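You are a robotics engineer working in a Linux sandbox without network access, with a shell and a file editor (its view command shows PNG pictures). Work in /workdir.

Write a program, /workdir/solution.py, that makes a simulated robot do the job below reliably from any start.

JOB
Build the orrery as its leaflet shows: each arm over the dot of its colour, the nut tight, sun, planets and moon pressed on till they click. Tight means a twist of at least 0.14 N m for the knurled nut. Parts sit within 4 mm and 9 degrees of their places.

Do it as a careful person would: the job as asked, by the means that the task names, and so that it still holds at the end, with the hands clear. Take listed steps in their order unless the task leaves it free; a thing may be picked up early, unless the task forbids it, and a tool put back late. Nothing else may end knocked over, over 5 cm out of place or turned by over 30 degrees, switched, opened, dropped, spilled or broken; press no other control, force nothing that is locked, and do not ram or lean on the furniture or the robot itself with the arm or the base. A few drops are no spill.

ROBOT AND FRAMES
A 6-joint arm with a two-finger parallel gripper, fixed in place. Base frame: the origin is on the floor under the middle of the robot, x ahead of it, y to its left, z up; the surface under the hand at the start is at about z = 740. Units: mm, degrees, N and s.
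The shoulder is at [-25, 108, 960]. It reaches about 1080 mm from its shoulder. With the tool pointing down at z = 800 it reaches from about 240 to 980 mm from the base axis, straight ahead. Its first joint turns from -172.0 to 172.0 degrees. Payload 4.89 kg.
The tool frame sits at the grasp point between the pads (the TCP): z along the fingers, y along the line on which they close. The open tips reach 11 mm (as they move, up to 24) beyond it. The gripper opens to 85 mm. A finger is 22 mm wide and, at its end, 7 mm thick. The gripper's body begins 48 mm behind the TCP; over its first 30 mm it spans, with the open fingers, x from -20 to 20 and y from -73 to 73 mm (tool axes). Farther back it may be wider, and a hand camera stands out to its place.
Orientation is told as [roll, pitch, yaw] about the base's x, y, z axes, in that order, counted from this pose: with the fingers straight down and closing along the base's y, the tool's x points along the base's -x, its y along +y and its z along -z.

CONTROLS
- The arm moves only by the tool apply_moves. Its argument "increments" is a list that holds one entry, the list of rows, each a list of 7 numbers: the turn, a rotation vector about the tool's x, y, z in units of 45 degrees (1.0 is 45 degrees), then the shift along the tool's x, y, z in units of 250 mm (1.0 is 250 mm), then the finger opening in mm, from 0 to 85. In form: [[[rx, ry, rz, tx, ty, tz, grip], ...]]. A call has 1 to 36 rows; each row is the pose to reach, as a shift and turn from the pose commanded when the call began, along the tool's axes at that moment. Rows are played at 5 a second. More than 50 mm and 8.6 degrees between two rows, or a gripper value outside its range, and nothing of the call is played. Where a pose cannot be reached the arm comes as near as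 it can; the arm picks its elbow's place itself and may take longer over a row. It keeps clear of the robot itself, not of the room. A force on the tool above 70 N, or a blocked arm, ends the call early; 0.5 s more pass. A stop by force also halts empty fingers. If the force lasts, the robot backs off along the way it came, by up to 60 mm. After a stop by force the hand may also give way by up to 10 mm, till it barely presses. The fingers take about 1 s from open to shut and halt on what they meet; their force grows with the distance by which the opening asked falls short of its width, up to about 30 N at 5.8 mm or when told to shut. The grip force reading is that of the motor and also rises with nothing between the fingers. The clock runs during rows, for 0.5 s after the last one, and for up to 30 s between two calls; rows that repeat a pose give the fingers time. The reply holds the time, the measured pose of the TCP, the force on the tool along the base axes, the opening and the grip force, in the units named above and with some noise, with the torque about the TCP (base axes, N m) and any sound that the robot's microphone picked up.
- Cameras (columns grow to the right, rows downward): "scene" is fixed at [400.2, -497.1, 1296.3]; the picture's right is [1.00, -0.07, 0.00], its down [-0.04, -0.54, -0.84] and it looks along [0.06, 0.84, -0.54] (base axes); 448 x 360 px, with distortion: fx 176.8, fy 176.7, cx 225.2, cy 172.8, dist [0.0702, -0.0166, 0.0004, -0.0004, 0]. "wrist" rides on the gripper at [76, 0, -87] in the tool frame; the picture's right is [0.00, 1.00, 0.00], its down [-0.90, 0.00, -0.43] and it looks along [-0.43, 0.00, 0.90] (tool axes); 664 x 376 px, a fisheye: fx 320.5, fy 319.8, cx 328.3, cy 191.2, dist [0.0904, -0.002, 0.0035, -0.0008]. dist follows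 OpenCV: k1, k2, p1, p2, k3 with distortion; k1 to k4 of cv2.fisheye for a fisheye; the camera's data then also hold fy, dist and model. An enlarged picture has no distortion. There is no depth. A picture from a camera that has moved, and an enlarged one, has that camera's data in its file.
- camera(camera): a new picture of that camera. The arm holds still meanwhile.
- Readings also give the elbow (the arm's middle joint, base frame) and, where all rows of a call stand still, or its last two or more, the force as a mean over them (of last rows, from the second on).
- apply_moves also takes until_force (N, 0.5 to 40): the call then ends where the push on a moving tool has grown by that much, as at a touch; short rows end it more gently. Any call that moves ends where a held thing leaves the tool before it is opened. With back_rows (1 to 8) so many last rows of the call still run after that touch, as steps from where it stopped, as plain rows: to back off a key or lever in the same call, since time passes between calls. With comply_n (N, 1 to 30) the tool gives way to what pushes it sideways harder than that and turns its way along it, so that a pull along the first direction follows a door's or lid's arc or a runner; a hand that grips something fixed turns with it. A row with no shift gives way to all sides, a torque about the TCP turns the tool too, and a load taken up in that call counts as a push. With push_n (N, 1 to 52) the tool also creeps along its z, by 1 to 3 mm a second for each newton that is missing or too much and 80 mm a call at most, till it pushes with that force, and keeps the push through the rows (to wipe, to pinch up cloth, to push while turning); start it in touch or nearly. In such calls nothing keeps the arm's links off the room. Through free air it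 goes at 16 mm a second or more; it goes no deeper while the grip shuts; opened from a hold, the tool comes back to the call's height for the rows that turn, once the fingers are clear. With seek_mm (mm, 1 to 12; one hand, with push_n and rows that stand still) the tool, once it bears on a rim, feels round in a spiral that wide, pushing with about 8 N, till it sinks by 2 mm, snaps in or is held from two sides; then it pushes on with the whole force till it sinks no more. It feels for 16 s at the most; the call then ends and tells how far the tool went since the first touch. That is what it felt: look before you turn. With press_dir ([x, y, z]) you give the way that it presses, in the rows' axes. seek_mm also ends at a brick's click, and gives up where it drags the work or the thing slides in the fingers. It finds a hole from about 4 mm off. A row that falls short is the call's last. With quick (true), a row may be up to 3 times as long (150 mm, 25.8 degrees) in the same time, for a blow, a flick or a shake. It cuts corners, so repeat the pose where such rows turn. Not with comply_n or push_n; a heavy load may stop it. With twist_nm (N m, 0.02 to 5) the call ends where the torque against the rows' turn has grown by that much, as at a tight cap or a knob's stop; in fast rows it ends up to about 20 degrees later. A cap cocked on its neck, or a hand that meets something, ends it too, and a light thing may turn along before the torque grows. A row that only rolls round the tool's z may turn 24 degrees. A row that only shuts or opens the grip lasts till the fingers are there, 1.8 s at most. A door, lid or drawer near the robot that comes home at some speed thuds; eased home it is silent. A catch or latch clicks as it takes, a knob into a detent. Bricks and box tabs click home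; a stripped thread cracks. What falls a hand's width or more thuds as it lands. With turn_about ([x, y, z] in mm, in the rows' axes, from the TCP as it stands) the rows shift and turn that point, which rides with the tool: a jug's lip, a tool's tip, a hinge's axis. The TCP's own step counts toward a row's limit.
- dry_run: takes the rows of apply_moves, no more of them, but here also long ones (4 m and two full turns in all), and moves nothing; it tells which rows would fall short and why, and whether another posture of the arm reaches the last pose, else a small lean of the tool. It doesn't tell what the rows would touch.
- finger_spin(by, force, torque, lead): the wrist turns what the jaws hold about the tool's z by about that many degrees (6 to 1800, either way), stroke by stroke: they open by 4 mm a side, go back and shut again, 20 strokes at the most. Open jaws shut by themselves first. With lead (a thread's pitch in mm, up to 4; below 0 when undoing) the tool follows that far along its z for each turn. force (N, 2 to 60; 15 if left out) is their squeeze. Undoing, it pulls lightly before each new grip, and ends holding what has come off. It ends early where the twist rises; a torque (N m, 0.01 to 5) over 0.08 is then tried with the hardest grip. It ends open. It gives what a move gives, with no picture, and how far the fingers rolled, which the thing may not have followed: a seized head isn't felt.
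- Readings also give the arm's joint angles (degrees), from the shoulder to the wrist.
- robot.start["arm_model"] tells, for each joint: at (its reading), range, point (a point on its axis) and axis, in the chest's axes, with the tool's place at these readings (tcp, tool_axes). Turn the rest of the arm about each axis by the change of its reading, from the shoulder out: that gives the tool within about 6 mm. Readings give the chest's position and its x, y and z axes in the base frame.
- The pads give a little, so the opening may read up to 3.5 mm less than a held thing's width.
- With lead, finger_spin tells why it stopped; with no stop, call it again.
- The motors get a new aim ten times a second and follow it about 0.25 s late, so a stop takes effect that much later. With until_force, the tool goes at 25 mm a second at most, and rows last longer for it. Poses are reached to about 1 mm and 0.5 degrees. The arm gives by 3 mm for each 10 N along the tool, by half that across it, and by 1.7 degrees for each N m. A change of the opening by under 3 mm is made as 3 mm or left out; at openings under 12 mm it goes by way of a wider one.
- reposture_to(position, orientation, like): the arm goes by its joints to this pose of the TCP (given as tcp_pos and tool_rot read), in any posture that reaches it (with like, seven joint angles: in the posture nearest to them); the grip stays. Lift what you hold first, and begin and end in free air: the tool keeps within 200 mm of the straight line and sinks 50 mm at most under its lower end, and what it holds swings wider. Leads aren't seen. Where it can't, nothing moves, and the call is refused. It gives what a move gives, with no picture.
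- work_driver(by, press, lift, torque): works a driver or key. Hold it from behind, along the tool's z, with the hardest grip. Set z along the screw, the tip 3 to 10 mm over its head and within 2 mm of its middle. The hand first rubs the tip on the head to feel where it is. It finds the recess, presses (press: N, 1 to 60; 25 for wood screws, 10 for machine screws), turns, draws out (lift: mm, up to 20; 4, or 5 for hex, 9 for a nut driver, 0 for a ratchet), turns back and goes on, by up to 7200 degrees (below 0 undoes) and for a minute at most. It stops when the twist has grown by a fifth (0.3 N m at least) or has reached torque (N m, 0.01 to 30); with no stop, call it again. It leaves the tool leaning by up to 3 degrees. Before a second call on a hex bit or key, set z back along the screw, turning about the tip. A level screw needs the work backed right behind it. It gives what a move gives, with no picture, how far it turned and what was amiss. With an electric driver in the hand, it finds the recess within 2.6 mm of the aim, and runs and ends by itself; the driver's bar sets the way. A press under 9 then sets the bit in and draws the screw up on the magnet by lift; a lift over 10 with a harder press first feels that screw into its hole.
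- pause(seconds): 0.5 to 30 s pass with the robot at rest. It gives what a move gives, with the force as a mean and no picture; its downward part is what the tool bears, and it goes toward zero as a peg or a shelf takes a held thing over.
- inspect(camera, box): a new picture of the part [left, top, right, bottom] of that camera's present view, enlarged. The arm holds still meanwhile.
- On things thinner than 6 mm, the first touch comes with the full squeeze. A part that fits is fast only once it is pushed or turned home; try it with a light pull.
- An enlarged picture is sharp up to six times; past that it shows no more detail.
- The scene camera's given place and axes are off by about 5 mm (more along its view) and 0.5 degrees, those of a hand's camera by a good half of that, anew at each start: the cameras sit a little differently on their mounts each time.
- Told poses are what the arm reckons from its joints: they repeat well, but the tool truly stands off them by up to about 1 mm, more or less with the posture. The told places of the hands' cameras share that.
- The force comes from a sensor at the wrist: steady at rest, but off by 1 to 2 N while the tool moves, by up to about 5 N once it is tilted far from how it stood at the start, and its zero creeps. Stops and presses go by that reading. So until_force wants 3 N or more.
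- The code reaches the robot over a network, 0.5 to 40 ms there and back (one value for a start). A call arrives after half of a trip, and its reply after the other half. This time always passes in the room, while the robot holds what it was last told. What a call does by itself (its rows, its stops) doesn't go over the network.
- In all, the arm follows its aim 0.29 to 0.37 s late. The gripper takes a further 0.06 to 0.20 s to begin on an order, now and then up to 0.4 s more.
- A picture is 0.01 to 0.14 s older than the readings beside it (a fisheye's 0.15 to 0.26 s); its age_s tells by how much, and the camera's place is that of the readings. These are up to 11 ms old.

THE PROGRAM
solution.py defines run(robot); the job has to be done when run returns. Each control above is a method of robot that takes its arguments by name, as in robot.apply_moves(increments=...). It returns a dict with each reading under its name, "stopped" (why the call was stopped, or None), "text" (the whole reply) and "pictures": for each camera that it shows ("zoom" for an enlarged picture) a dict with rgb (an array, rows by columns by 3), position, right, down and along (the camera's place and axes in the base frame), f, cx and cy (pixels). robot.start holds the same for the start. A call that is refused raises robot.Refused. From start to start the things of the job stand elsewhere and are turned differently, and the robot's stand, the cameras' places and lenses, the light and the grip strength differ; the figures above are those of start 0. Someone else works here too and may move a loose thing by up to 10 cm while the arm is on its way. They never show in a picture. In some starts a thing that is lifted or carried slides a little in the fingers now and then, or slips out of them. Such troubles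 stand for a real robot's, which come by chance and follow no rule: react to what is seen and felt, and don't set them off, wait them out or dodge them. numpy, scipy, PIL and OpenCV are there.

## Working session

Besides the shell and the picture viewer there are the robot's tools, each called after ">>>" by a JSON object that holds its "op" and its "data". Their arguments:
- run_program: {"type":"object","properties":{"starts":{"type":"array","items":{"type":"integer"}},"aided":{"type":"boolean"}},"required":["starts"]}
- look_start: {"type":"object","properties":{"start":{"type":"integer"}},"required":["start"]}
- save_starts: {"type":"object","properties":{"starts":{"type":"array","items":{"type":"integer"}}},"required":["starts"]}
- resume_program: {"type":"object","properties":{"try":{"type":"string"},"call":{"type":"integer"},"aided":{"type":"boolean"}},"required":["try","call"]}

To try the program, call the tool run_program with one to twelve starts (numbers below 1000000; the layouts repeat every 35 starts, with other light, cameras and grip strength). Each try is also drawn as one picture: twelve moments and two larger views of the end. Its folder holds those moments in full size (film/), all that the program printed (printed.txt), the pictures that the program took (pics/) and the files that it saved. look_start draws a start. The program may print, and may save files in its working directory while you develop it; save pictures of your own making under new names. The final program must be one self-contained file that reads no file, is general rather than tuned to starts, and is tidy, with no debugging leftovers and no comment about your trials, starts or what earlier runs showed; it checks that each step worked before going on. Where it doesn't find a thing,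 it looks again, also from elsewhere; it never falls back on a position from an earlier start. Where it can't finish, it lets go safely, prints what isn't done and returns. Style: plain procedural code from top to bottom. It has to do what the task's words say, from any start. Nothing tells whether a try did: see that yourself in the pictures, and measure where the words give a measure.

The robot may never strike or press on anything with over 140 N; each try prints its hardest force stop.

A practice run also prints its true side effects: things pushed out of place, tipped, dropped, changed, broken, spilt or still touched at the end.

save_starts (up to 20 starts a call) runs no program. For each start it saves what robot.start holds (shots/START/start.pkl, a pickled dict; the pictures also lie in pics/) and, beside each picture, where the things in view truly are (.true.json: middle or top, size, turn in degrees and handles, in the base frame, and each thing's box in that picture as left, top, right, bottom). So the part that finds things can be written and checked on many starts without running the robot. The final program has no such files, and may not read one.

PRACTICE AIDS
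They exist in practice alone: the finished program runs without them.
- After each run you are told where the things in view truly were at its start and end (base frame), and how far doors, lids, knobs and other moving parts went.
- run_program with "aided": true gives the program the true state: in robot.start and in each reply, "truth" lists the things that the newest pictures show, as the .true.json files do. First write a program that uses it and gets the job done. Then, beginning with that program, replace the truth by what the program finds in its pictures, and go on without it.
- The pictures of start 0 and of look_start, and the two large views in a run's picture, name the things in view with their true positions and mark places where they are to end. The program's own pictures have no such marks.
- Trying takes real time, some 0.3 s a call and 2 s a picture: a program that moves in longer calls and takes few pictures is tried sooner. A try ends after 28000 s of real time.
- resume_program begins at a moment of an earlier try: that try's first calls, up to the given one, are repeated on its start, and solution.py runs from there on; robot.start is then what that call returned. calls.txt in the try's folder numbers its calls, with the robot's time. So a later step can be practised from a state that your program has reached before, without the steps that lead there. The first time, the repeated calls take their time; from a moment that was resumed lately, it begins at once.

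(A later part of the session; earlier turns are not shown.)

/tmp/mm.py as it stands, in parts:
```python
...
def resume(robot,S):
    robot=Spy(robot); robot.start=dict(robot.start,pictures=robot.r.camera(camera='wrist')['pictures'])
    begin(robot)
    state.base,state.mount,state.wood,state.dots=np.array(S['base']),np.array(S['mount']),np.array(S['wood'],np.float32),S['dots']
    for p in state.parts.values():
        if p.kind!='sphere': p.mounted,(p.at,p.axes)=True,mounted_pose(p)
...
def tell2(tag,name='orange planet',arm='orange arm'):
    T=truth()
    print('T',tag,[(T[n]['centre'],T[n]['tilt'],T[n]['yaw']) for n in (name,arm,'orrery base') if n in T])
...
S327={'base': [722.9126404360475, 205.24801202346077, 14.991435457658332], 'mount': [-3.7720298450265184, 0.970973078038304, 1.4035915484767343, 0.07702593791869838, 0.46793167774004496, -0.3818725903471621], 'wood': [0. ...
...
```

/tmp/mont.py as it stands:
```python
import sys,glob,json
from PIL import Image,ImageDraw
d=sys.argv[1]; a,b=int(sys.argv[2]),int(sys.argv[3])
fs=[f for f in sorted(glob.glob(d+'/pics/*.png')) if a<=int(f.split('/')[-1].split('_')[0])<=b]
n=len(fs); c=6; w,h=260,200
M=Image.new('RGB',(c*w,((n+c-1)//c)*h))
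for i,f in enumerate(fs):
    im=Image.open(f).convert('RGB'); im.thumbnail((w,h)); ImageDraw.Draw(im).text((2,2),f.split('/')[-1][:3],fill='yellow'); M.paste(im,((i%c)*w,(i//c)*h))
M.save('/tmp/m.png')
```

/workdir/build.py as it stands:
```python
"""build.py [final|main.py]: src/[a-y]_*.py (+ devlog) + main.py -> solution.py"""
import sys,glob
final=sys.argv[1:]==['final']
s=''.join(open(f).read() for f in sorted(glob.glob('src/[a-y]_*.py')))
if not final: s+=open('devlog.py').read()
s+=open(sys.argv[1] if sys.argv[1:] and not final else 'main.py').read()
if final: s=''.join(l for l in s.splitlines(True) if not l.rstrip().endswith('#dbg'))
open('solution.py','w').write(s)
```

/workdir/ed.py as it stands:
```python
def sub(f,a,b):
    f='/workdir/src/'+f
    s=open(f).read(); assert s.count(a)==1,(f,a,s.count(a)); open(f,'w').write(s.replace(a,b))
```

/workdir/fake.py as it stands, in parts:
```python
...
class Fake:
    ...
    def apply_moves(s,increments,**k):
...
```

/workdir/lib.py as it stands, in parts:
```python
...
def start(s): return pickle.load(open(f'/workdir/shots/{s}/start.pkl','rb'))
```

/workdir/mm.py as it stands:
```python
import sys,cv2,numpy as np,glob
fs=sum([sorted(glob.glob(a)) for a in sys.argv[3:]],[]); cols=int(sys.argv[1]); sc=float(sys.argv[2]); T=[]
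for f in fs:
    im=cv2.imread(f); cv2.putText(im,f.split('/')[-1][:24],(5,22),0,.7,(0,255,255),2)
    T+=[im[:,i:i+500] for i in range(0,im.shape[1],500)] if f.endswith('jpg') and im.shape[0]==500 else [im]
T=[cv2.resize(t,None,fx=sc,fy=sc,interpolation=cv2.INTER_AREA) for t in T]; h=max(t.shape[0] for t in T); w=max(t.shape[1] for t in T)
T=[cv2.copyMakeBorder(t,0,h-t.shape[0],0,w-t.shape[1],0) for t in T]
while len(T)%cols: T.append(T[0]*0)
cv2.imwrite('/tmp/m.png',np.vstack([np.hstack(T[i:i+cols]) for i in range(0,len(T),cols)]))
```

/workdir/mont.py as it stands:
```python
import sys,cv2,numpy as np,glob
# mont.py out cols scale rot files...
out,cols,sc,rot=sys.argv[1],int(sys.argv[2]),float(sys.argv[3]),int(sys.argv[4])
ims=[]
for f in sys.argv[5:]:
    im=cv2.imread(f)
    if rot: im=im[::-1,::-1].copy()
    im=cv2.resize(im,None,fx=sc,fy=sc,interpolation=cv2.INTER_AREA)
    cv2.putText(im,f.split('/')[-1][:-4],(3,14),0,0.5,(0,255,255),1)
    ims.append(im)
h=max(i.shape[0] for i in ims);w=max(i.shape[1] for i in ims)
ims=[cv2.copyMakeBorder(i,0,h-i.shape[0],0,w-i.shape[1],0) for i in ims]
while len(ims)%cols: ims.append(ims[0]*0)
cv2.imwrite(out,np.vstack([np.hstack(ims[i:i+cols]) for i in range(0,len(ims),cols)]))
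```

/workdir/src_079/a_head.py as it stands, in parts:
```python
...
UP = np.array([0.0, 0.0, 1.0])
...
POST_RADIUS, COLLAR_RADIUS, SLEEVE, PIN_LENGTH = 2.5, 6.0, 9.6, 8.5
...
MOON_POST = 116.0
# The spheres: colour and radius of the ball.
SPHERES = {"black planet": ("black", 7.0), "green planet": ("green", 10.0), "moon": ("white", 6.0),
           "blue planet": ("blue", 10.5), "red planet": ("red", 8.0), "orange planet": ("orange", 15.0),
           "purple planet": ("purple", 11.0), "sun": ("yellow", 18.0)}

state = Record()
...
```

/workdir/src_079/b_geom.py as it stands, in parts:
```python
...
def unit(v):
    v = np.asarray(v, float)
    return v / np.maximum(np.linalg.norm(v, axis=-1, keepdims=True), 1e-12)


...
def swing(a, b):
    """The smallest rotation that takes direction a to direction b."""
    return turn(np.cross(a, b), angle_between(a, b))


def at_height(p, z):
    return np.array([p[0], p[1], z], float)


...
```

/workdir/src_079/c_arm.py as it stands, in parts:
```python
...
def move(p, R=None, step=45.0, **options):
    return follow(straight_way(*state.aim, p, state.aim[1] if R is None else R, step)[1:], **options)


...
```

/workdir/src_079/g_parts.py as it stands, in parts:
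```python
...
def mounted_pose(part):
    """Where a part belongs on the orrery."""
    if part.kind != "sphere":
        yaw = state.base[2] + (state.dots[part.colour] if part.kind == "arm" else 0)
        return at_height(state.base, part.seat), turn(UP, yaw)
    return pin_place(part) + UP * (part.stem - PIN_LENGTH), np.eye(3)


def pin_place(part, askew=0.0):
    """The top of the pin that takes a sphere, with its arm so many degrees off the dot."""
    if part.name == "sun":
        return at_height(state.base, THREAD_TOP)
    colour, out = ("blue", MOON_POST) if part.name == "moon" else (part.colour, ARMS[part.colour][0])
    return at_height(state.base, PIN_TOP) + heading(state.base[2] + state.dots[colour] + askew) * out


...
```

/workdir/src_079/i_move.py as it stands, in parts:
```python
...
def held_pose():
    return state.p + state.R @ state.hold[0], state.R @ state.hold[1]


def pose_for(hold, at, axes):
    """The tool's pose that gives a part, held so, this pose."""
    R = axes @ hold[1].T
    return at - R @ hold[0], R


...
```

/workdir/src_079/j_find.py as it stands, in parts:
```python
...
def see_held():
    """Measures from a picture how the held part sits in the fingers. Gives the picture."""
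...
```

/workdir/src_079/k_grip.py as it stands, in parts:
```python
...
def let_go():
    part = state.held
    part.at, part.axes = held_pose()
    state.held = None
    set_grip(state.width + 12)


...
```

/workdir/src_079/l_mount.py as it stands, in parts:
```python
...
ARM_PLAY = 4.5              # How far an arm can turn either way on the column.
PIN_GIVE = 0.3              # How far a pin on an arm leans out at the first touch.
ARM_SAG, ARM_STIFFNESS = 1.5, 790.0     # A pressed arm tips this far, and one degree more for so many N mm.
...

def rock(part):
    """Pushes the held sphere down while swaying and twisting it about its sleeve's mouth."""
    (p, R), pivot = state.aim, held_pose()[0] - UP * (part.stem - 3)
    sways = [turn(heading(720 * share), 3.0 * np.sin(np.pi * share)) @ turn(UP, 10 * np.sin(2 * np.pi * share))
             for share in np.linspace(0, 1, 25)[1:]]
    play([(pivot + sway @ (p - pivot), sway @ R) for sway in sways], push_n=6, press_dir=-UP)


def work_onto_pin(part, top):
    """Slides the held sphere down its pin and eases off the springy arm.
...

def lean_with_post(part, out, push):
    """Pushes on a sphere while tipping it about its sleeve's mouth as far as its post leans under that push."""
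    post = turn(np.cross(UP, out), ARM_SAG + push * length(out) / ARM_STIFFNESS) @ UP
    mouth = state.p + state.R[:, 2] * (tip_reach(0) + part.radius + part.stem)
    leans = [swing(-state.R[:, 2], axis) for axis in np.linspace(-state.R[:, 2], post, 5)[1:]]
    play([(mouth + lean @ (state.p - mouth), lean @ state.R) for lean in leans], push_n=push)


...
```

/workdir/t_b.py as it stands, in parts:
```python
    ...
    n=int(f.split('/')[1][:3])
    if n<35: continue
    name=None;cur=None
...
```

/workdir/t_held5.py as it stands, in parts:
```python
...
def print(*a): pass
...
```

```bash
cd /workdir && ls runs/*/log.txt | wc -l; for f in $(ls runs/*/log.txt); do c=$(grep -c "see pin" $f); [ $c -gt 0 ] && echo -n "$(echo $f | cut -d/ -f2):$c "; done; echo; sed -i 's/if n<35: continue/if n<0: continue/; s/        if len(r\[.seq.\])>3 or not/        if not/' t_b.py; python3 t_b.py | cut -c1-600 | head -90
```

```text
107
018_start3:8 019_start13:7 022_start0:10 022_start13:9 022_start2:10 022_start6:1 024_start1:9 024_start17:9 024_start24:8 024_start27:9 024_start4:9 024_start5:9 024_start6:9 025_start3:9 025_start34:10 026_start10:9 026_start12:9 026_start14:10 026_start15:9 026_start16:9 026_start18:10 026_start8:9 026_start9:9 027_start11:9 027_start13:9 027_start17:9 027_start3:9 027_start30:10 027_start5:10 027_start7:9 028_start0:10 028_start1:10 028_start2:10 028_start22:10 028_start28:10 028_start4:10 028_start6:10 067_start259:7 068_start259:8 069_start259:8 073_start259:8 078_start297:1 
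== black planet 41 pin z pct [-2.1 -1.7 -0.1  1.   1.7]
   last eased (success) [ 9.2  9.4  9.7  9.9  9.9 10.1 10.1 10.1 10.1 10.1 10.3 10.3 10.3 10.4
 10.4 10.4 10.5 10.6 10.7 10.7 10.8 10.8 10.9 11.  11.  11.1]
   first on-pin [-4.3  3.2  3.2  3.5  4.2  4.6  4.6  4.7  5.   5.1  5.1  5.2  5.3  5.9
  6.6  7.   7.5  7.6  7.6  7.8  8.1  8.2  8.2  8.4  8.5  8.7  8.7  9.
  9.2  9.2  9.2  9.4  9.4  9.6  9.9 10.3 10.4 10.5 10.6 10.6 10.6]
    022_start2 0.2 o-4.3 s1.0  the black planet did not go on its pin.
    025_start34 0.2 o9.0 r20.0  planet: the black planet did not click.
== green planet 41 pin z pct [-3.2 -1.2 -0.3  0.9  1.4]
   last eased (success) [ 9.3  9.4  9.7  9.9 10.1 10.1 10.2 10.2 10.3 10.3 10.4 10.4 10.7 10.8
 10.9 11.  11.  11.1 11.3 11.3 11.4 11.6 11.9 12.1 12.1 12.3]
   first on-pin [ 2.3  3.9  4.3  4.7  4.8  4.8  5.1  5.1  5.2  5.2  5.2  5.2  6.9  7.4
  7.5  8.   8.1  8.5  8.5  8.5  8.6  8.8  9.   9.   9.1  9.2  9.6  9.7
  9.8  9.8  9.9 10.2 10.3 10.5 10.7 10.7 10.7 11.4 11.5 11.5 12.1]
    026_start14 -1.2 o4.3 r5.1 e4.5 net: the green planet is not on its pin.
== moon 42 pin z pct [-2.1  -1.7  -0.85  0.59  1.5 ]
   last eased (success) [10.3 11.  11.6 11.9 12.  12.1 12.1 12.3 12.6 12.6 12.6 12.8 12.9 13.
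 13.1 13.7 13.7 13.8 13.8 14.4 14.5 14.6 14.8 15.4]
   first on-pin [ 3.7  4.2  4.7  4.8  5.4  5.5  6.   6.2  6.2  6.2  6.4  7.1  7.2  7.4
  7.5  8.   8.1  8.3  8.5  8.8  9.1  9.1  9.2  9.2  9.2  9.4  9.6  9.7
 10.1 10.1 10.1 10.3 10.6 10.6 10.8 10.8 11.3 11.3 11.5 11.6 12.5 13.2]
    026_start18 -0.2 o8.0 r10.1 e8.6 695 Moon: the moon is not on its pin.
== blue planet 40 pin z pct [-4.5  -3.8  -2.8  -1.49 -0.4 ]
   last eased (success) [10.5 10.7 11.1 11.2 11.3 11.3 11.3 11.3 11.4 11.5 11.5 11.5 11.5 11.6
 11.6 11.6 11.7 11.7 11.8 11.8 11.8 12.2 12.5 12.6 12.8]
   first on-pin [ 5.5  5.6  5.7  6.3  6.7  6.7  6.8  6.8  6.9  6.9  7.1  7.2  7.2  7.2
  7.4  7.4  7.6  7.9  9.1  9.1  9.1  9.6  9.6  9.6  9.6  9.7  9.8  9.9
 10.5 10.6 10.7 10.7 10.9 11.  11.3 11.3 12.1 12.3 12.9 13. ]
== red planet 39 pin z pct [-0.8   0.92  2.6   4.04  5.4 ]
   last eased (success) [ 7.9  8.3  8.4  8.6  8.7  8.7  8.8  9.1  9.1  9.3  9.4  9.5  9.7  9.9
 10.1 10.3 10.4 10.5 10.7 10.7 10.7 10.9 11.2 11.2 11.8 11.9]
   first on-pin [-0.2  0.1  0.2  0.7  1.   2.   2.2  2.4  3.   3.2  3.5  3.6  3.7  3.9
  4.6  4.8  4.8  4.9  4.9  5.1  5.1  5.2  5.2  5.3  5.5  5.7  5.8  6.
  6.   6.1  6.2  6.3  6.3  6.3  6.8  7.2  8.   8.5  8.7]
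    018_start3 1.1 o5.2 ed planet: the red planet did not click.
    025_start34 3.7 o3.5 r6.8 ed planet: the red planet did not click.
== orange planet 41 pin z pct [-2.6 -1.4 -0.4  0.9  1.6]
   last eased (success) [ 9.5 10.4 10.5 10.5 10.6 10.6 10.7 10.7 11.  11.1 11.2 11.2 11.3 11.6
 11.6 11.6 11.7 11.7 11.8 11.8 11.9 11.9 11.9 12.4 12.7 13.6]
   first on-pin [ 2.8  2.8  3.3  3.3  5.1  5.4  5.8  5.9  6.   6.1  6.1  6.3  6.3  6.4
  6.5  6.6  6.8  7.5  8.   8.2  8.2  8.4  8.5  8.6  8.7  8.7  8.9  8.9
  9.3  9.6  9.7  9.8  9.8 10.2 10.3 10.4 11.1 11.5 12.3 12.5 12.6]
    027_start5 -0.7 o6.6 r12.7 e11.1 planet: the orange planet did not click.
== purple planet 40 pin z pct [-3.8  -1.05  0.    0.92  2.  ]
   last eased (success) [ 4.6  5.8  7.7  8.2  9.   9.1  9.9 10.  10.1 10.2 10.2 10.2 10.3 10.3
 10.5 10.6 10.8 10.8 10.9 11.1 11.2 11.4 11.6 11.7 12.3 15.3]
   first on-pin [ 2.7  3.8  3.9  4.2  4.2  4.7  4.9  5.1  5.1  5.3  5.3  5.4  5.6  5.6
  5.7  5.8  6.   6.2  6.6  7.   7.2  7.2  7.6  7.7  8.2  8.2  8.3  8.5
  8.6  8.9  8.9  9.   9.   9.6  9.7 10.2 11.  11.9 12.2 12.3]
    018_start3 -0.3 o5.4 planet: the purple planet did not click.
    019_start13 -0.5 o12.3 r20.2 planet: the purple planet did not click.
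== sun 39 pin z pct [-1.6  -0.4   0.6   1.72  2.8 ]
   last eased (success) [7.9 8.3 8.5 8.6 8.6 8.6 8.6 8.6 8.7 8.7 8.7 8.7 8.8 8.8 8.8 8.9 9.  9.
 9.  9.  9.2 9.2 9.4 9.5 9.5]
   first on-pin [1.7 2.5 2.6 3.4 4.9 5.1 5.1 5.6 5.7 5.7 6.  6.2 6.3 6.4 6.6 6.8 7.2 7.8
 8.  8.1 8.2 8.2 8.3 8.4 8.4 8.5 8.5 8.5 8.6 8.6 8.6 8.7 8.8 8.9 9.  9.3
 9.4 9.5 9.6]
```

```bash
cd /workdir && grep -c "" /dev/null; for f in runs/0[3-7]*/printed.txt; do grep -H "on its pin\|down its pin\|did not click" $f; done | cut -c1-120 | sed 's/runs\///; s/\/printed.txt//' | uniq -c; python3 /tmp/mont.py runs/080_start327 0 999; ls runs/080_start327/pics/*.png; sed -n 1205,1425p final_079.py
```

```text
0
      1 038_start58:Blue planet: the blue planet did not slide down its pin.
      1 039_start73:Blue planet: the blue planet is not on its pin.
      1 044_start109:Moon: the moon is not on its pin.
      1 055_start126:Purple planet: the purple planet did not slide down its pin.
      1 058_start182:Orange planet: the orange planet is not on its pin.
      1 060_start211:Orange planet: the orange planet did not click.
      1 060_start215:Orange planet: the orange planet did not click.
      1 060_start225:Blue planet: the blue planet did not slide down its pin.
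      2 065_start247:Orange planet: the orange planet did not click.
      4 070_start274:Orange planet: the orange planet did not click.
      1 070_start301:Orange planet: the orange planet did not click.
      1 074_start297:Moon: the moon is not on its pin.
      1 075_start297:9 E the moon is not on its pin
      1 079_start327:Moon: the moon is not on its pin.
      2 079_start331:Blue planet: the blue planet did not slide down its pin.
runs/080_start327/pics/625_zoom.png
runs/080_start327/pics/627_wrist.png
runs/080_start327/pics/628_scene.png
runs/080_start327/pics/629_zoom.png
runs/080_start327/pics/631_zoom.png
runs/080_start327/pics/632_scene.png
runs/080_start327/pics/634_zoom.png
runs/080_start327/pics/635_scene.png
runs/080_start327/pics/637_zoom.png
runs/080_start327/pics/638_scene.png
runs/080_start327/pics/640_zoom.png
runs/080_start327/pics/641_scene.png
runs/080_start327/pics/643_zoom.png
runs/080_start327/pics/644_scene.png
    heights = np.maximum(heights, least)
    state.clutter, state.slopes = (TABLE + heights) * (heights > 0), TABLE + most
    state.table = empty[0] > 0.4 * seen[0]
    forget_clutter(BASE_SHAPE + at_height(state.base, 0))


def forget_clutter(points):
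    """Takes a thing whose place is known off the map of the clutter."""
    under = np.zeros(state.clutter.shape, np.uint8)
    under[cells(points)] = 1
    under = cv2.dilate(under, disc(2)) > 0
    state.clutter[under], state.table[under] = 0, True


def height_map(without=None, built=(), overhang=True):
    """The clutter, the base and the parts, but for one; those in built are taken as mounted.

    A leaflet counts as a wall, unless that one part lies at its foot. Without overhang, mounted parts are left out.
    """
    heights = state.clutter.copy()
    if without and without.at is not None and state.slopes[cells(without.at)] < np.inf:
        heights = np.minimum(heights, state.slopes)
    clouds = [BASE_SHAPE + at_height(state.base, 0)]
    for part in state.parts.values():
        if part is not without and (part.mounted or part.name in built):
            clouds += [cloud(part, *mounted_pose(part))] if overhang else []
        elif part is not without and part is not state.held and part.at is not None:
            clouds.append(cloud(part, part.at, part.axes))
    points = np.vstack(clouds)
    np.maximum.at(heights, cells(points), points[:, 2])
    return heights


def widened(heights, margin):
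    grown = cv2.dilate(heights, disc(margin / CELL))
    return grown + 0.7 * margin * (grown > 0)


def link_heights(heights):
    """A map of how low the middle line of the arm's links may pass."""
    coarse = np.maximum(cv2.dilate(heights, np.ones((4, 4)))[2::4, 2::4], TABLE)
    profile = ((24, 62), (40, 50), (48, 40), (56, 25), (64, 5))
    low = np.max([cv2.dilate(coarse, disc(out / CELL / 4)) + up for out, up in profile], 0)
    return low.repeat(4, 0).repeat(4, 1)


def obstacles(without=None, built=(), overhang=True):
    """Height maps for the links and, with ever wider margins, for the hand."""
    heights = height_map(without, built, overhang)
    return Record(links=link_heights(heights), touch=np.maximum(widened(heights, 1.5), TABLE + 0.9),
                  near=[widened(heights, margin) for margin in (4.0, 8.0, 16.0)])


def box_points(low, high, step):
    counts = (np.subtract(high, low) / step).astype(int) + 2
    points = np.stack(np.meshgrid(*map(np.linspace, low, high, counts)), -1).reshape(-1, 3)
    return points[np.any((points == low) | (points == high), 1)]


@lru_cache
def hand_shape(*widths):
    """Points on the hand in its own axes, with the fingers at each of these openings."""
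    half = [box_points(low, high, 4.0 if i < 2 else 7.0)
            for width in widths for i, (low, high) in enumerate(hand_boxes(width))]
    half += [box_points([-22, 0, -88], [22, 56 + max(widths) / 4, -48], 7.0),
             box_points([40, 0, -124], [103, 17, -80], 7.0), box_points([-61, 0, -124], [-38, 18, -80], 7.0)]
    half = np.vstack(half)
    return np.vstack([half, half * [1, -1, 1], drum(43, -200, -86)[::5]])


def link_depth(links, p, R):
    """How far the wrist and forearm dip into a map of link heights."""
    chain = posture(p, R).chain
    points = np.linspace(chain[:-1], chain[1:], 20)
    return (links[cells(points)] - points[..., 2]).max()


def crowding(maps, p, R, body, care=1.0):
    """How near the arm and the points of body (in the tool's axes) come to things; 10 or more is a touch."""
    points = p + body @ R.T
    where, cost = cells(points), (max(link_depth(maps.links, p, R), 0.0) / 3) ** 2
    for weight, heights in zip((10.0, 3.0 * care, care, 0.4 * care), [maps.touch] + maps.near):
        depth = np.clip(heights[where] - points[:, 2], 0, 40)
        cost += weight * (min(depth.max() * 3, 1) + depth.sum() / 2000)
    return cost


def free_spots(part, room):
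    """Places of bare table with room for a part, within reach and clear of the finished orrery, the nearest first."""
    orrery = np.vstack([cloud(other, *mounted_pose(other)) for other in state.parts.values()])
    taken = np.zeros(state.clutter.shape, np.uint8)
    taken[cells(orrery)] = 1
    bare = state.table & (height_map(part) == 0) & (cv2.dilate(taken, disc(45 / CELL)) == 0)
    free = CELL * cv2.distanceTransform(bare.astype(np.uint8), cv2.DIST_L2, 5)[::6, ::6]
    grid = level_grid(state.corner, MAP_CELLS, CELL, TABLE)[::6, ::6]
    reach, aside = length((grid - state.arm.origin)[..., :2]), length(grid[..., :2] - state.base[:2])
    points = grid[(free > room) & (reach > 400) & (reach < 860) & (aside > 170) & (aside < 450)]
    spots = []
    while len(points) and len(spots) < 30:
        spots.append(points[(length(points[:, :2] - part.at[:2]) + length(points[:, :2] - state.base[:2])).argmin()])
        points = points[length(points - spots[-1]) > 40]
    return spots


# ---------------------------------------------------------------- moving about
# A hold is the pose of a held part in the tool's axes.

def held_pose():
    return state.p + state.R @ state.hold[0], state.R @ state.hold[1]


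def pose_for(hold, at, axes):
    """The tool's pose that gives a part, held so, this pose."""
    R = axes @ hold[1].T
    return at - R @ hold[0], R


def within_reach(p, R):
    """Whether the tool can come down to a pose from above."""
    return reachable(p, R, 10) and reachable(at_height(p, max(p[2] + 50, TABLE + 170)), R, 6)


def cruising_heights():
    """A map of how low the hand may pass. It leaves room for things that have been moved since they were seen."""
    spread = 270 if any(part.mounted for part in state.parts.values() if part.kind == "arm") else 130
    floor = np.full(state.clutter.shape, TABLE + 105, np.float32)
    row, column = cells(state.base)
    cv2.circle(floor, (int(column), int(row)), int(spread / CELL), float(THREAD_TOP + 12), -1)
    return np.maximum(widened(height_map(), 22), floor)


def way_over(heights, body, p0, R0, p1, R1):
    """Poses that take body over a map from one pose to another, or to straight above it."""
    poses, links = straight_way(p0, R0, at_height(p1, p0[2]), R1, 32), link_heights(height_map()) + 15
    z = np.array([p[2] + (heights[cells(points)] - points[:, 2]).max()
                  for p, R in poses for points in [p + body @ R.T]])
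    for _ in range(2):
        z += [np.clip(link_depth(links, at_height(p, height), R), 0, 40) for (p, R), height in zip(poses, z)]
    z[0], z[-1] = max(z[0], p0[2]), max(z[-1], p1[2])
    z = np.minimum(np.maximum.accumulate(z), np.maximum.accumulate(z[::-1])[::-1])
    rows = np.arange(len(z))
    z = (z - 30 * np.abs(rows - rows[:, None])).max(1)
    way = straight_way(p0, R0, at_height(p0, z[0]), R0, 25)[1:] if z[0] > p0[2] + 0.5 else []
    way += [(at_height(p, height), R) for (p, R), height in zip(poses[1:], z[1:])]
    return way


def back_out():
    """Takes the hand out of a tight place, back along the later half of the flight that ended there."""
    back, state.flight = state.flight[len(state.flight) // 2:][::-1], []
    if back and length((back[0][0] - state.p)[:2]) < 40:
        for pose in back:
            move(*pose, until_force=5)
            if state.reply["stopped"]:
                break


def fly(p, R):
    """Takes the hand over all that is in the way to a pose, or to straight above it."""
    heights, body = cruising_heights(), hand_shape(round(state.width), round(state.width if state.held else state.grip))
    if state.held:
        body = np.vstack([body, cloud(state.held, *state.hold)])
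    way = way_over(heights, body, *state.aim, p, R)
    if not all(reachable(*pose, 1) for pose in way):
        pan = pan_of((p + state.p) / 2)
        halfway = at_height(state.arm.origin + heading(pan) * 620, TABLE + 220)
        way = way_over(heights, body, *state.aim, halfway, tool_frame(pan))
        way += way_over(heights, body, *way[-1], p, R)
        if not all(reachable(*pose, 1) for pose in way):
            if not all(reachable(*pose, 1) for pose in way[:8]):
                back_out()
            raise Trouble("the arm cannot get there")
    if not follow(way):
        back_out()
        raise Trouble("the arm was stopped on its way")
    state.flight = way


def approach(p, R, leeway=2.5):
    """Flies to above a pose and comes down to it, stopping at a touch."""
    fly(p, R)
    if length(state.p - p) > 1.6:
        move(p, R, step=10, until_force=5)
    if length(state.p - p) > leeway:
        raise Trouble("the hand met something on its way down")


def go_to_see(point, distance, yaw, lean, raised):
    """Takes the camera to the view of a point that is nearest to the one asked and within reach."""
    for aside in (0, 25, -25, 50, -50, 90, -90):
        for slant in (lean, 0, -12, -24, 12, 24):
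            pose = viewing_pose(point, distance, yaw + aside, slant, raised)
            if reachable(*pose, 15):
                return approach(*pose)
    raise Trouble("the camera cannot get there")


# ---------------------------------------------------------------- finding things

SURVEY_HEIGHT = TABLE + 380.0


def survey_pose(pan, outer=False):
    radius, yaw, lean = (800, 150, 22) if outer else (420, 0, 5)
    R = tool_frame(pan + yaw, lean)
    return at_height(state.arm.origin + heading(pan) * radius, SURVEY_HEIGHT + 90) - R @ state.lens.eye, R


def rise_to_survey():
    """Takes the hand up, drawing it in first where it is far out."""
    if not reachable(at_height(state.p, SURVEY_HEIGHT), state.R):
        pan, go = pan_of(state.p), fly if state.clutter is not None else move
        go(at_height(state.arm.origin + heading(pan) * 600, TABLE + 220), tool_frame(pan))
    move(at_height(state.p, max(state.p[2], SURVEY_HEIGHT)))


def calibrate(place):
    """Looks at the dial from several sides for its place and the camera's mount. Tells whether the views agree."""
    point, views, places = at_height(place, DIAL), [], []
    stations = ((0, -5, 400, 0), (-110, 0, 290, 0), (0, -5, 290, 0), (110, 0, 290, 0), (60, 0, 300, 20))
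    for yaw, lean, distance, raised in stations:
```

View /tmp/m.png

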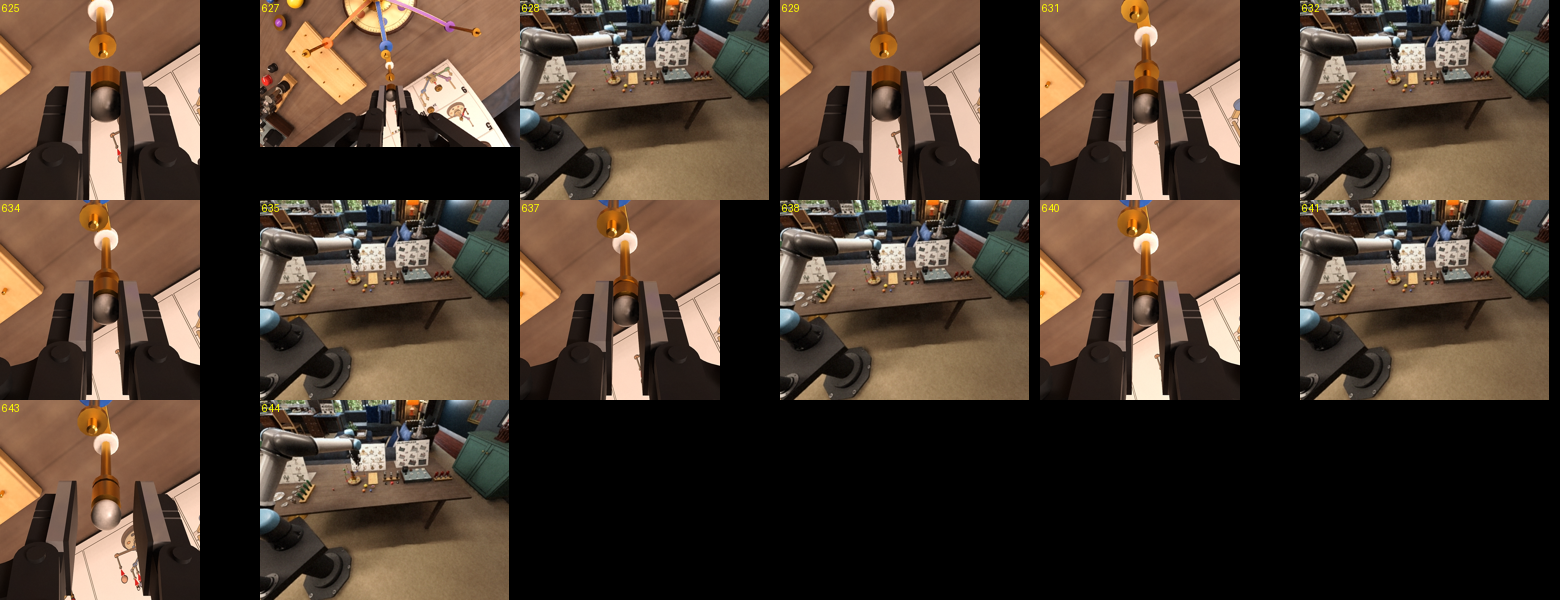

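```bash
cd /workdir && grep -n "SPHERES" src/*.py; grep -n "def make_parts" -A32 src/*.py | cut -d- -f3- ; grep -n "def pin_place" -A22 src/*.py | cut -d- -f3-; sed -n 245,275p src/l_mount.py; sed -n 308,340p src/l_mount.py; cat ed.py
```

```text
src/a_head.py:30:SPHERES = {"black planet": ("black", 7.0), "green planet": ("green", 10.0), "moon": ("white", 6.0),
src/g_parts.py:32:    colour, radius = SPHERES[name]
src/g_parts.py:46:    parts = rings + [make_sphere(name) for name in SPHERES]
src/g_parts.py:39:def make_parts():
    """The parts by name, in the order in which they are mounted."""
    gear = Record(name="gear", kind="gear", width=54.0, height=10.0, shape=np.vstack([drum(27, 0, 6), drum(13, 0, 10)]))
    nut = Record(name="nut", kind="nut", width=27.0, height=12.0, shape=drum(13.5, 0, 12))
    rings = [gear, *map(make_arm, ARMS), nut]
    for i, ring in enumerate(rings):
        ring.seat, ring.pivot = SEAT + sum(below.height for below in rings[:i]), getattr(ring, "reach", 0.0)
    parts = rings + [make_sphere(name) for name in SPHERES]
    for part in parts:
        part.at, part.axes, part.mounted, part.fell = None, np.eye(3), False, False
        part.tries, part.failed = 0, []
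    return {part.name: part for part in parts}


def cloud(part, at, axes):
    return part.shape @ axes.T + at


def on_table(part, spot, axes):
    """Where a part with these axes is when it rests on a spot of the table."""
    return at_height(spot, TABLE - cloud(part, np.zeros(3), axes)[:, 2].min())


def mounted_pose(part):
    """Where a part belongs on the orrery."""
    if part.kind != "sphere":
        yaw = state.base[2] + (state.dots[part.colour] if part.kind == "arm" else 0)
        return at_height(state.base, part.seat), turn(UP, yaw)
    return pin_place(part) + UP * (part.stem - PIN_LENGTH), np.eye(3)


def pin_place(part, askew=0.0):
    """The top of the pin that takes a sphere, with its arm so many degrees off the dot."""
src/g_parts.py:70:def pin_place(part, askew=0.0):
    """The top of the pin that takes a sphere, with its arm so many degrees off the dot."""
    if part.name == "sun":
        return at_height(state.base, THREAD_TOP)
    colour, out = ("blue", MOON_POST) if part.name == "moon" else (part.colour, ARMS[part.colour][0])
    return at_height(state.base, PIN_TOP) + heading(state.base[2] + state.dots[colour] + askew) * out


def top_outline(part):
    """The edges of a ring's upper face, in its own axes."""
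    top = UP * part.height
    if part.kind == "nut":
        return np.vstack([circle(top, 12.5), circle(top, 3.3, count=24)])
    return np.vstack([circle(top, HUB_RADIUS), hexagon(top, HOLE_FLATS)])


def bar_outline(part):
    return np.vstack([line([17, side, BAR_HEIGHT], [part.reach - 13, side, BAR_HEIGHT], 10) for side in (-4, 4)])


def sphere_outline(part, at, axis, eye):
    """The ball's rim (48 points), then the edges of the sleeve and of the planet's ring, as seen from eye."""
    end = at - axis * part.stem

def work_onto_pin(part, top):
    """Slides the held sphere down its pin and eases off the springy arm.

    The pin sags under the push, so a sleeve that seems only just down may be jammed: it is lifted and set on again.
    """
    def depth():
        return top[2] - (held_pose()[0][2] - part.stem)

    p, R = state.aim
    for enough in PIN_LENGTH + np.array([1, 0.5, 0, -0.5, -1.5]):
        if depth() > 1.5:
            move(at_height(p, state.p[2] + depth() - 1.5), R, step=3)
        sink(5, top[2] + part.stem - 3)
        print('on pin', held_pose()[0] - UP * part.stem - top, state.force, state.heard) #dbg
        if depth() < 1.5:
            stand(10, push_n=8, seek_mm=2, press_dir=-UP)
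            print('seek', held_pose()[0] - UP * part.stem - top, state.reply['text'][-200:]) #dbg
        if depth() < 1.5 or depth() > PIN_LENGTH + 9:
            raise Trouble(f"the {part.name} did not go on its pin")
        if "snap" not in state.heard:
            rock(part)
            print('rocked', held_pose()[0] - UP * part.stem - top, state.force, state.heard) #dbg
        if "snap" not in state.heard:
            stand(8, push_n=2, press_dir=-UP)
            print('eased', held_pose()[0] - UP * part.stem - top, state.force, state.heard) #dbg
        if "snap" in state.heard or depth() > enough:
            return
    raise Trouble(f"the {part.name} did not slide down its pin")




def mount_sphere(part):
    """Puts a sphere on its pin and presses it on till it clicks."""
    take(part, make_ready(part))
    R = pose_for(state.hold, part.at, mounted_axes(part))[1]
    top = find_pin(part, R)
    approach(*pose_for(state.hold, top + UP * (part.stem + 15), R @ state.hold[1]))
    hold = state.hold
    top = check_pin(part, top, see_held())
    if tilt_of(held_pose()[1]) > 4:
        # Edges behind the sleeve can mislead, so it is seen again against another background.
        state.hold = hold
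        move(state.p + UP * 40)
        see_held()
    if tilt_of(held_pose()[1]) > 10:
        raise Trouble(f"the {part.name} has turned in the fingers")
    axes = swing(held_pose()[1][:, 2], UP) @ held_pose()[1]
    outwards = unit(at_height(pin_place(part), 0) - at_height(state.base, 0))
    move(*pose_for(state.hold, top + outwards * PIN_GIVE + UP * (part.stem + 3), axes), step=14)
    state.heard = ""
    work_onto_pin(part, top)
    let_go()
    if "snap" not in state.heard:
        press_home(part)
    if "snap" not in state.heard:
        raise Trouble(f"the {part.name} did not click")
    part.mounted, (part.at, part.axes) = True, mounted_pose(part)


# ---------------------------------------------------------------- taking up the arms' play

def centre_arm(planet):
def sub(f,a,b):
    f='/workdir/src/'+f
    s=open(f).read(); assert s.count(a)==1,(f,a,s.count(a)); open(f,'w').write(s.replace(a,b))
```

```bash
cd /workdir && sed -n 26,34p src/a_head.py; sed -n 30,38p src/g_parts.py; cat > t_e.py <<'E'
from ed import sub
sub('a_head.py','''# The spheres: colour and radius of the ball.
SPHERES = {"black planet": ("black", 7.0), "green planet": ("green", 10.0), "moon": ("white", 6.0),
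           "blue planet": ("blue", 10.5), "red planet": ("red", 8.0), "orange planet": ("orange", 15.0),
           "purple planet": ("purple", 11.0), "sun": ("yellow", 18.0)}
''','''# The spheres: colour and radius of the ball, and how far its pin sags with the arm under a light push.
SPHERES = {"black planet": ("black", 7.0, 2.0), "green planet": ("green", 10.0, 2.2), "moon": ("white", 6.0, 4.4),
           "blue planet": ("blue", 10.5, 3.0), "red planet": ("red", 8.0, 1.4), "orange planet": ("orange", 15.0, 3.0),
           "purple planet": ("purple", 11.0, 2.0), "sun": ("yellow", 18.0, 0.0)}
''')
sub('l_mount.py','''    The pin sags under the push, so a sleeve that seems only just down may be jammed: it is lifted and set on again.
    """
    def depth():
        return top[2] - (held_pose()[0][2] - part.stem)

    p, R = state.aim
    for enough in PIN_LENGTH + np.array([1, 0.5, 0, -0.5, -1.5]):
''','''    The pin sags under the push, so a sleeve that seems nearly down may be jammed: it is lifted and set on again.
    """
    def depth(level=top[2]):
        return level - (held_pose()[0][2] - part.stem)

    p, R = state.aim
    for short in (1, 1.5, 2, 2.5, 3.5):
''')
sub('l_mount.py','''        if "snap" in state.heard or depth() > enough:
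''','''        if "snap" in state.heard or -short < depth(sagged_height(part)) - PIN_LENGTH < 6:
''')
sub('l_mount.py','''    outwards = unit(at_height(pin_place(part), 0) - at_height(state.base, 0))
    move(*pose_for(state.hold, top + outwards * PIN_GIVE + UP * (part.stem + 3), axes), step=14)
    state.heard = ""
    work_onto_pin(part, top)
''','''    # A pin that stands high in its arm's play swings down and outwards at the first touch; it is met halfway.
    drop = max(top[2] - sagged_height(part) - ARM_SPRING, 0.0)
    outwards = unit(at_height(pin_place(part), 0) - at_height(state.base, 0)) * (PIN_GIVE + 0.3 * drop)
    move(*pose_for(state.hold, top + outwards + UP * (part.stem + 3), axes), step=14)
    state.heard = ""
    work_onto_pin(part, top - UP * drop)
''')
sub('l_mount.py','''PIN_GIVE = 0.3 ''','''ARM_SPRING = 3.5            # How far a pin comes up again after a light push.
PIN_GIVE = 0.3 ''')
sub('l_mount.py','''def rock(part):
''','''def sagged_height(part):
    """The height of the top of a sphere's pin under a light push."""
    return pin_place(part)[2] - part.sag


def rock(part):
''')
E
python3 t_e.py
```

```text
ARMS = {"purple": (142.0, 92.0), "orange": (122.0, 80.0), "red": (102.0, 68.0),
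        "blue": (84.5, 56.0), "green": (68.0, 43.0), "black": (52.0, 31.0)}
MOON_POST = 116.0
# The spheres: colour and radius of the ball.
SPHERES = {"black planet": ("black", 7.0), "green planet": ("green", 10.0), "moon": ("white", 6.0),
           "blue planet": ("blue", 10.5), "red planet": ("red", 8.0), "orange planet": ("orange", 15.0),
           "purple planet": ("purple", 11.0), "sun": ("yellow", 18.0)}

state = Record()

def make_sphere(name):
    colour, radius = SPHERES[name]
    stem, sleeve, brim = radius + SLEEVE, 8.0 if name == "sun" else 6.0, 20.0 if colour == "purple" else 0.0
    shape = [globe(0.96 * radius, int(4 * radius ** 2)), drum(sleeve, -stem, -radius), drum(max(brim, 1.0), -0.8, 0.8)]
    return Record(name=name, kind="sphere", colour=colour, width=2 * max(radius, brim), radius=radius, stem=stem,
                  sleeve=sleeve, brim=brim, shape=np.vstack(shape))
```

```bash
cd /workdir && cat > t_e.py <<'E'
from ed import sub
sub('g_parts.py','colour, radius = SPHERES[name]','colour, radius, sag = SPHERES[name]')
sub('g_parts.py','sleeve=sleeve, brim=brim, shape','sleeve=sleeve, brim=brim, sag=sag, shape')
old='''    axes = swing(held_pose()[1][:, 2], UP) @ held_pose()[1]
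    # A pin that stands high in its arm's play swings down and outwards at the first touch; it is met halfway.
    drop = max(top[2] - sagged_height(part) - ARM_SPRING, 0.0)
    outwards = unit(at_height(pin_place(part), 0) - at_height(state.base, 0)) * (PIN_GIVE + 0.3 * drop)
    move(*pose_for(state.hold, top + outwards + UP * (part.stem + 3), axes), step=14)
    state.heard = ""
    work_onto_pin(part, top - UP * drop)
'''
sub('l_mount.py',old,'''    state.heard = ""
    set_on_pin(part, top)
''')
sub('l_mount.py','''def lean_with_post(''','''def set_on_pin(part, top):
    """A pin that stands high in its arm's play swings down and outwards at the first touch, so it is met halfway."""
    axes = swing(held_pose()[1][:, 2], UP) @ held_pose()[1]
    drop = max(top[2] - sagged_height(part) - ARM_SPRING, 0.0)
    outwards = unit(at_height(pin_place(part), 0) - at_height(state.base, 0)) * (PIN_GIVE + 0.3 * drop)
    move(*pose_for(state.hold, top + outwards + UP * (part.stem + 3), axes), step=14)
    work_onto_pin(part, top - UP * drop)


def lean_with_post(''')
E
python3 t_e.py; cat > m_moon3.py <<'E'
def run(robot):
    r=robot.apply_moves(increments=[[[0,0,0,0,0,0,0]]*2])
    robot.start.update({k:v for k,v in r.items() if k!='pictures'})
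    resume(robot,S327); P=state.parts; part=P['moon']; t=lambda s: tell2(s,'white moon','blue arm')
    state.grip=0.0
    for n in ('black planet','green planet'): P[n].mounted,(P[n].at,P[n].axes)=True,mounted_pose(P[n])
    top=np.array([834.1430890659194, 236.75265075653672, 885.2656926716677])
    state.held=part; part.at,part.axes=top+UP*(part.stem+15),np.eye(3)
    state.hold=state.R.T@(part.at-state.p),state.R.T
    see_held(); top=top+[-0.98,-0.74,0]+np.array(ERR)
    state.heard=''
    try:
        set_on_pin(part,top); t('on'); let_go(); t('let go')
    except Trouble as e: print('E',e); t('trouble')
    for l in open('log.txt'):
        if re.search('on pin|rocked|eased|seek',l): builtins.print(l[:70].strip())
import re
E
(cat m_common.py m_moon3.py; echo "ERR=[0,0,0]") > /tmp/mm.py; python3 build.py /tmp/mm.py
```

```text
(no output)
```

>>> {"op": "resume_program", "data": {"try": "079_start327", "call": 568, "aided": true}}

```text
start 327: the program ran to its end; ended at 1540 s after 10 calls; force stops 0; side effects: none; picture: runs/081_start327/film.png
truly, at the start (base frame, mm): orrery base middle [721.0, 205.0, 812.0], turned -45.0 degrees; gear wheel middle [594.0, 25.0, 745.0], turned 41.0 degrees; purple arm middle [594.0, 320.0, 786.0], turned 50.0 degrees; orange arm middle [664.0, 471.0, 780.0], turned -7.0 degrees; red arm middle [525.0, 533.0, 774.0], turned 2.0 degrees; blue arm middle [533.0, 361.0, 768.0], turned 33.0 degrees; green arm middle [620.0, 141.0, 762.0], turned 123.0 degrees; black arm middle [500.0, 167.0, 756.0], turned 166.0 degrees; purple planet middle [855.0, 5.0, 767.0], turned -49.0 degrees; orange planet middle [671.0, 63.0, 753.0], turned -40.0 degrees; red planet middle [648.0, 276.0, 747.0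], turned -58.0 degrees; blue planet middle [881.0, 104.0, 761.0], turned -51.0 degrees; white moon middle [712.0, 365.0, 746.0], turned 167.0 degrees; green planet middle [602.0, 7.0, 757.0], turned 116.0 degrees; knurled nut middle [870.0, 210.0, 746.0], turned -131.0 degrees; yellow sun middle [1012.0, 51.0, 756.0], turned -28.0 degrees
truly, at the end (base frame, mm): orrery base middle [721.0, 205.0, 812.0], turned -45.0 degrees; gear wheel middle [721.0, 205.0, 785.0], turned -105.0 degrees; purple arm middle [740.0, 272.0, 836.0], turned 75.0 degrees; orange arm middle [764.0, 163.0, 842.0], turned -45.0 degrees; red arm middle [674.0, 192.0, 849.0], turned -164.0 degrees; blue arm middle [775.0, 220.0, 853.0], turned 15.0 degrees; green arm middle [698.0, 229.0, 860.0], turned 135.0 degrees; black arm middle [714.0, 182.0, 866.0], turned -108.0 degrees; purple planet middle [769.0, -34.0, 755.0], turned -9.0 degrees; orange planet middle [663.0, -11.0, 759.0], turned -60.0 degrees; blue planet middle [709.0, -60.0, 755.0], turned 148.0 degrees; white moon middle [834.0, 237.0, 883.0], turned 6.0 degrees; green planet middle [673.0, 254.0, 888.0], turned -18.0 degrees; black planet middle [705.0, 156.0, 886.0], turned 116.0 degrees; knurled nut middle [721.0, 205.0, 869.0], turned 148.0 degrees; yellow sun middle [722.0, 24.0, 762.0], turned -168.0 degrees
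6 T on [([834.0, 236.0, 881.0], 7, 10.0), ([775.0, 220.0, 852.0], 3, 15.0), ([721.0, 205.0, 812.0], 0, -45.0)]
8 T let go [([834.0, 237.0, 883.0], 1, 6.0), ([775.0, 220.0, 853.0], 1, 15.0), ([721.0, 205.0, 812.0], 0, -45.0)]
3 on pin [ 1.7 -0.2 -4.5] [ 2.  -1.7  0.2]
4 rocked [  2.7   0.8 -14. ] [ 5.  -1.   6.4]
5 eased [  2.4   0.4 -12.5] [ 4.6 -0.8  3.2]
```

```bash
cd /workdir && (cat m_common.py m_moon3.py; echo "ERR=[-1.8,-0.5,0]") > /tmp/mm.py; python3 build.py /tmp/mm.py
```

```text
(no output)
```

>>> {"op": "resume_program", "data": {"try": "079_start327", "call": 568, "aided": true}}

```text
start 327: the program ran to its end; ended at 1562 s after 18 calls; force stops 0; side effects: none; picture: runs/082_start327/film.png
truly, at the start (base frame, mm): orrery base middle [721.0, 205.0, 812.0], turned -45.0 degrees; gear wheel middle [594.0, 25.0, 745.0], turned 41.0 degrees; purple arm middle [594.0, 320.0, 786.0], turned 50.0 degrees; orange arm middle [664.0, 471.0, 780.0], turned -7.0 degrees; red arm middle [525.0, 533.0, 774.0], turned 2.0 degrees; blue arm middle [533.0, 361.0, 768.0], turned 33.0 degrees; green arm middle [620.0, 141.0, 762.0], turned 123.0 degrees; black arm middle [500.0, 167.0, 756.0], turned 166.0 degrees; purple planet middle [855.0, 5.0, 767.0], turned -49.0 degrees; orange planet middle [671.0, 63.0, 753.0], turned -40.0 degrees; red planet middle [648.0, 276.0, 747.0], turned -58.0 degrees; blue planet middle [881.0, 104.0, 761.0], turned -51.0 degrees; white moon middle [712.0, 365.0, 746.0], turned 167.0 degrees; green planet middle [602.0, 7.0, 757.0], turned 116.0 degrees; knurled nut middle [870.0, 210.0, 746.0], turned -131.0 degrees; yellow sun middle [1012.0, 51.0, 756.0], turned -28.0 degrees
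truly, at the end (base frame, mm): orrery base middle [721.0, 205.0, 812.0], turned -45.0 degrees; gear wheel middle [721.0, 205.0, 785.0], turned -105.0 degrees; purple arm middle [740.0, 272.0, 835.0], turned 75.0 degrees; orange arm middle [764.0, 163.0, 842.0], turned -45.0 degrees; red arm middle [674.0, 192.0, 849.0], turned -165.0 degrees; blue arm middle [775.0, 220.0, 852.0], turned 15.0 degrees; green arm middle [698.0, 228.0, 860.0], turned 135.0 degrees; black arm middle [713.0, 181.0, 866.0], turned -108.0 degrees; purple planet middle [769.0, -34.0, 755.0], turned -9.0 degrees; orange planet middle [663.0, -11.0, 759.0], turned -60.0 degrees; blue planet middle [709.0, -60.0, 755.0], turned 148.0 degrees; white moon middle [835.0, 237.0, 882.0], turned 1.0 degrees; green planet middle [673.0, 254.0, 888.0], turned -18.0 degrees; black planet middle [705.0, 156.0, 886.0], turned 116.0 degrees; knurled nut middle [721.0, 205.0, 869.0], turned 148.0 degrees; yellow sun middle [722.0, 24.0, 762.0], turned -168.0 degrees
14 T on [([833.0, 237.0, 881.0], 7, 8.0), ([775.0, 220.0, 852.0], 2, 15.0), ([721.0, 205.0, 812.0], 0, -45.0)]
16 T let go [([835.0, 237.0, 882.0], 2, 1.0), ([775.0, 220.0, 852.0], 2, 15.0), ([721.0, 205.0, 812.0], 0, -45.0)]
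3 on pin [ 1.3 -0.1 -5.3] [ 1.5 -1.7  0.4]
4 rocked [ 0.7  0.1 -8.2] [-0.8 -1.2  6.3]
5 eased [ 0.9 -0.3 -6.9] [-0.9 -1.4  3.1]
7 on pin [ 2.7  0.5 -7.1] [ 1.6 -1.1  2.7]
8 rocked [ 2.   0.8 -8.9] [ 0.1 -1.5  5.9]
9 eased [ 1.4  0.7 -7.4] [ 0.4 -1.2  3.3]
11 on pin [ 2.3  0.7 -8.2] [ 2.5 -1.1  2.3]
12 rocked [  3.8   1.  -13.8] [9.1 0.4 6.1]
13 eased [  3.1   1.  -12.1] [7.6 0.6 3.2]
```

```bash
cd /workdir && (cat m_common.py m_moon3.py | sed 's/^import re$/    move(state.p+UP*40); survey(); checkpoint()\nimport re/'; echo "ERR=[-3.3,-1.0,0]") > /tmp/mm.py; python3 build.py /tmp/mm.py
```

```text
(no output)
```

>>> {"op": "resume_program", "data": {"try": "079_start327", "call": 568, "aided": true}}

```text
start 327: the program ran to its end; ended at 1618 s after 55 calls; force stops 0; side effects: none; picture: runs/083_start327/film.png
truly, at the start (base frame, mm): orrery base middle [721.0, 205.0, 812.0], turned -45.0 degrees; gear wheel middle [594.0, 25.0, 745.0], turned 41.0 degrees; purple arm middle [594.0, 320.0, 786.0], turned 50.0 degrees; orange arm middle [664.0, 471.0, 780.0], turned -7.0 degrees; red arm middle [525.0, 533.0, 774.0], turned 2.0 degrees; blue arm middle [533.0, 361.0, 768.0], turned 33.0 degrees; green arm middle [620.0, 141.0, 762.0], turned 123.0 degrees; black arm middle [500.0, 167.0, 756.0], turned 166.0 degrees; purple planet middle [855.0, 5.0, 767.0], turned -49.0 degrees; orange planet middle [671.0, 63.0, 753.0], turned -40.0 degrees; red planet middle [648.0, 276.0, 747.0], turned -58.0 degrees; blue planet middle [881.0, 104.0, 761.0], turned -51.0 degrees; white moon middle [712.0, 365.0, 746.0], turned 167.0 degrees; green planet middle [602.0, 7.0, 757.0], turned 116.0 degrees; knurled nut middle [870.0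, 210.0, 746.0], turned -131.0 degrees; yellow sun middle [1012.0, 51.0, 756.0], turned -28.0 degrees
truly, at the end (base frame, mm): orrery base middle [721.0, 205.0, 812.0], turned -45.0 degrees; gear wheel middle [721.0, 205.0, 785.0], turned -105.0 degrees; purple arm middle [740.0, 272.0, 836.0], turned 75.0 degrees; orange arm middle [764.0, 163.0, 842.0], turned -45.0 degrees; red arm middle [674.0, 192.0, 849.0], turned -165.0 degrees; blue arm middle [775.0, 220.0, 852.0], turned 15.0 degrees; green arm middle [698.0, 229.0, 860.0], turned 135.0 degrees; black arm middle [713.0, 181.0, 866.0], turned -108.0 degrees; purple planet middle [769.0, -34.0, 755.0], turned -9.0 degrees; orange planet middle [663.0, -11.0, 759.0], turned -60.0 degrees; red planet middle [493.0, 251.0, 753.0], turned 163.0 degrees; blue planet middle [709.0, -60.0, 755.0], turned 148.0 degrees; white moon middle [835.0, 236.0, 882.0], turned 1.0 degrees; knurled nut middle [721.0, 205.0, 869.0], turned 148.0 degrees; yellow sun middle [722.0, 24.0, 762.0], turned -168.0 degrees
18 T on [([833.0, 236.0, 882.0], 9, 6.0), ([775.0, 220.0, 852.0], 2, 15.0), ([721.0, 205.0, 812.0], 0, -45.0)]
20 T let go [([835.0, 236.0, 882.0], 2, 1.0), ([775.0, 220.0, 852.0], 2, 15.0), ([721.0, 205.0, 812.0], 0, -45.0)]
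3 on pin [ 1.7  0.1 -5. ] [ 1.4 -1.8  0.2]
4 rocked [ 0.7  0.1 -8.6] [-1.  -1.5  5.8]
5 eased [ 0.9  0.5 -6.9] [-1.1 -1.4  3.1]
7 on pin [ 2.5  0.1 -7.1] [ 1.6 -1.3  2.8]
8 rocked [ 2.5 -0.1 -9.1] [-0.6 -1.5  6.2]
9 eased [ 2.1  0.1 -7.5] [-0.7 -1.5  3.3]
11 on pin [ 2.8  0.3 -8.1] [ 2.4 -1.2  2.6]
12 rocked [  2.    0.  -10.4] [ 0.6 -1.6  5.4]
13 eased [ 1.8  0.2 -8.9] [ 2.2 -1.4  2.9]
15 on pin [  2.6   0.6 -10.3] [ 3.  -0.8  2.2]
16 rocked [  4.3   1.1 -14.4] [7.9 0.8 6.3]
17 eased [  3.9   0.7 -12.4] [7.4 0.  3.3]
```

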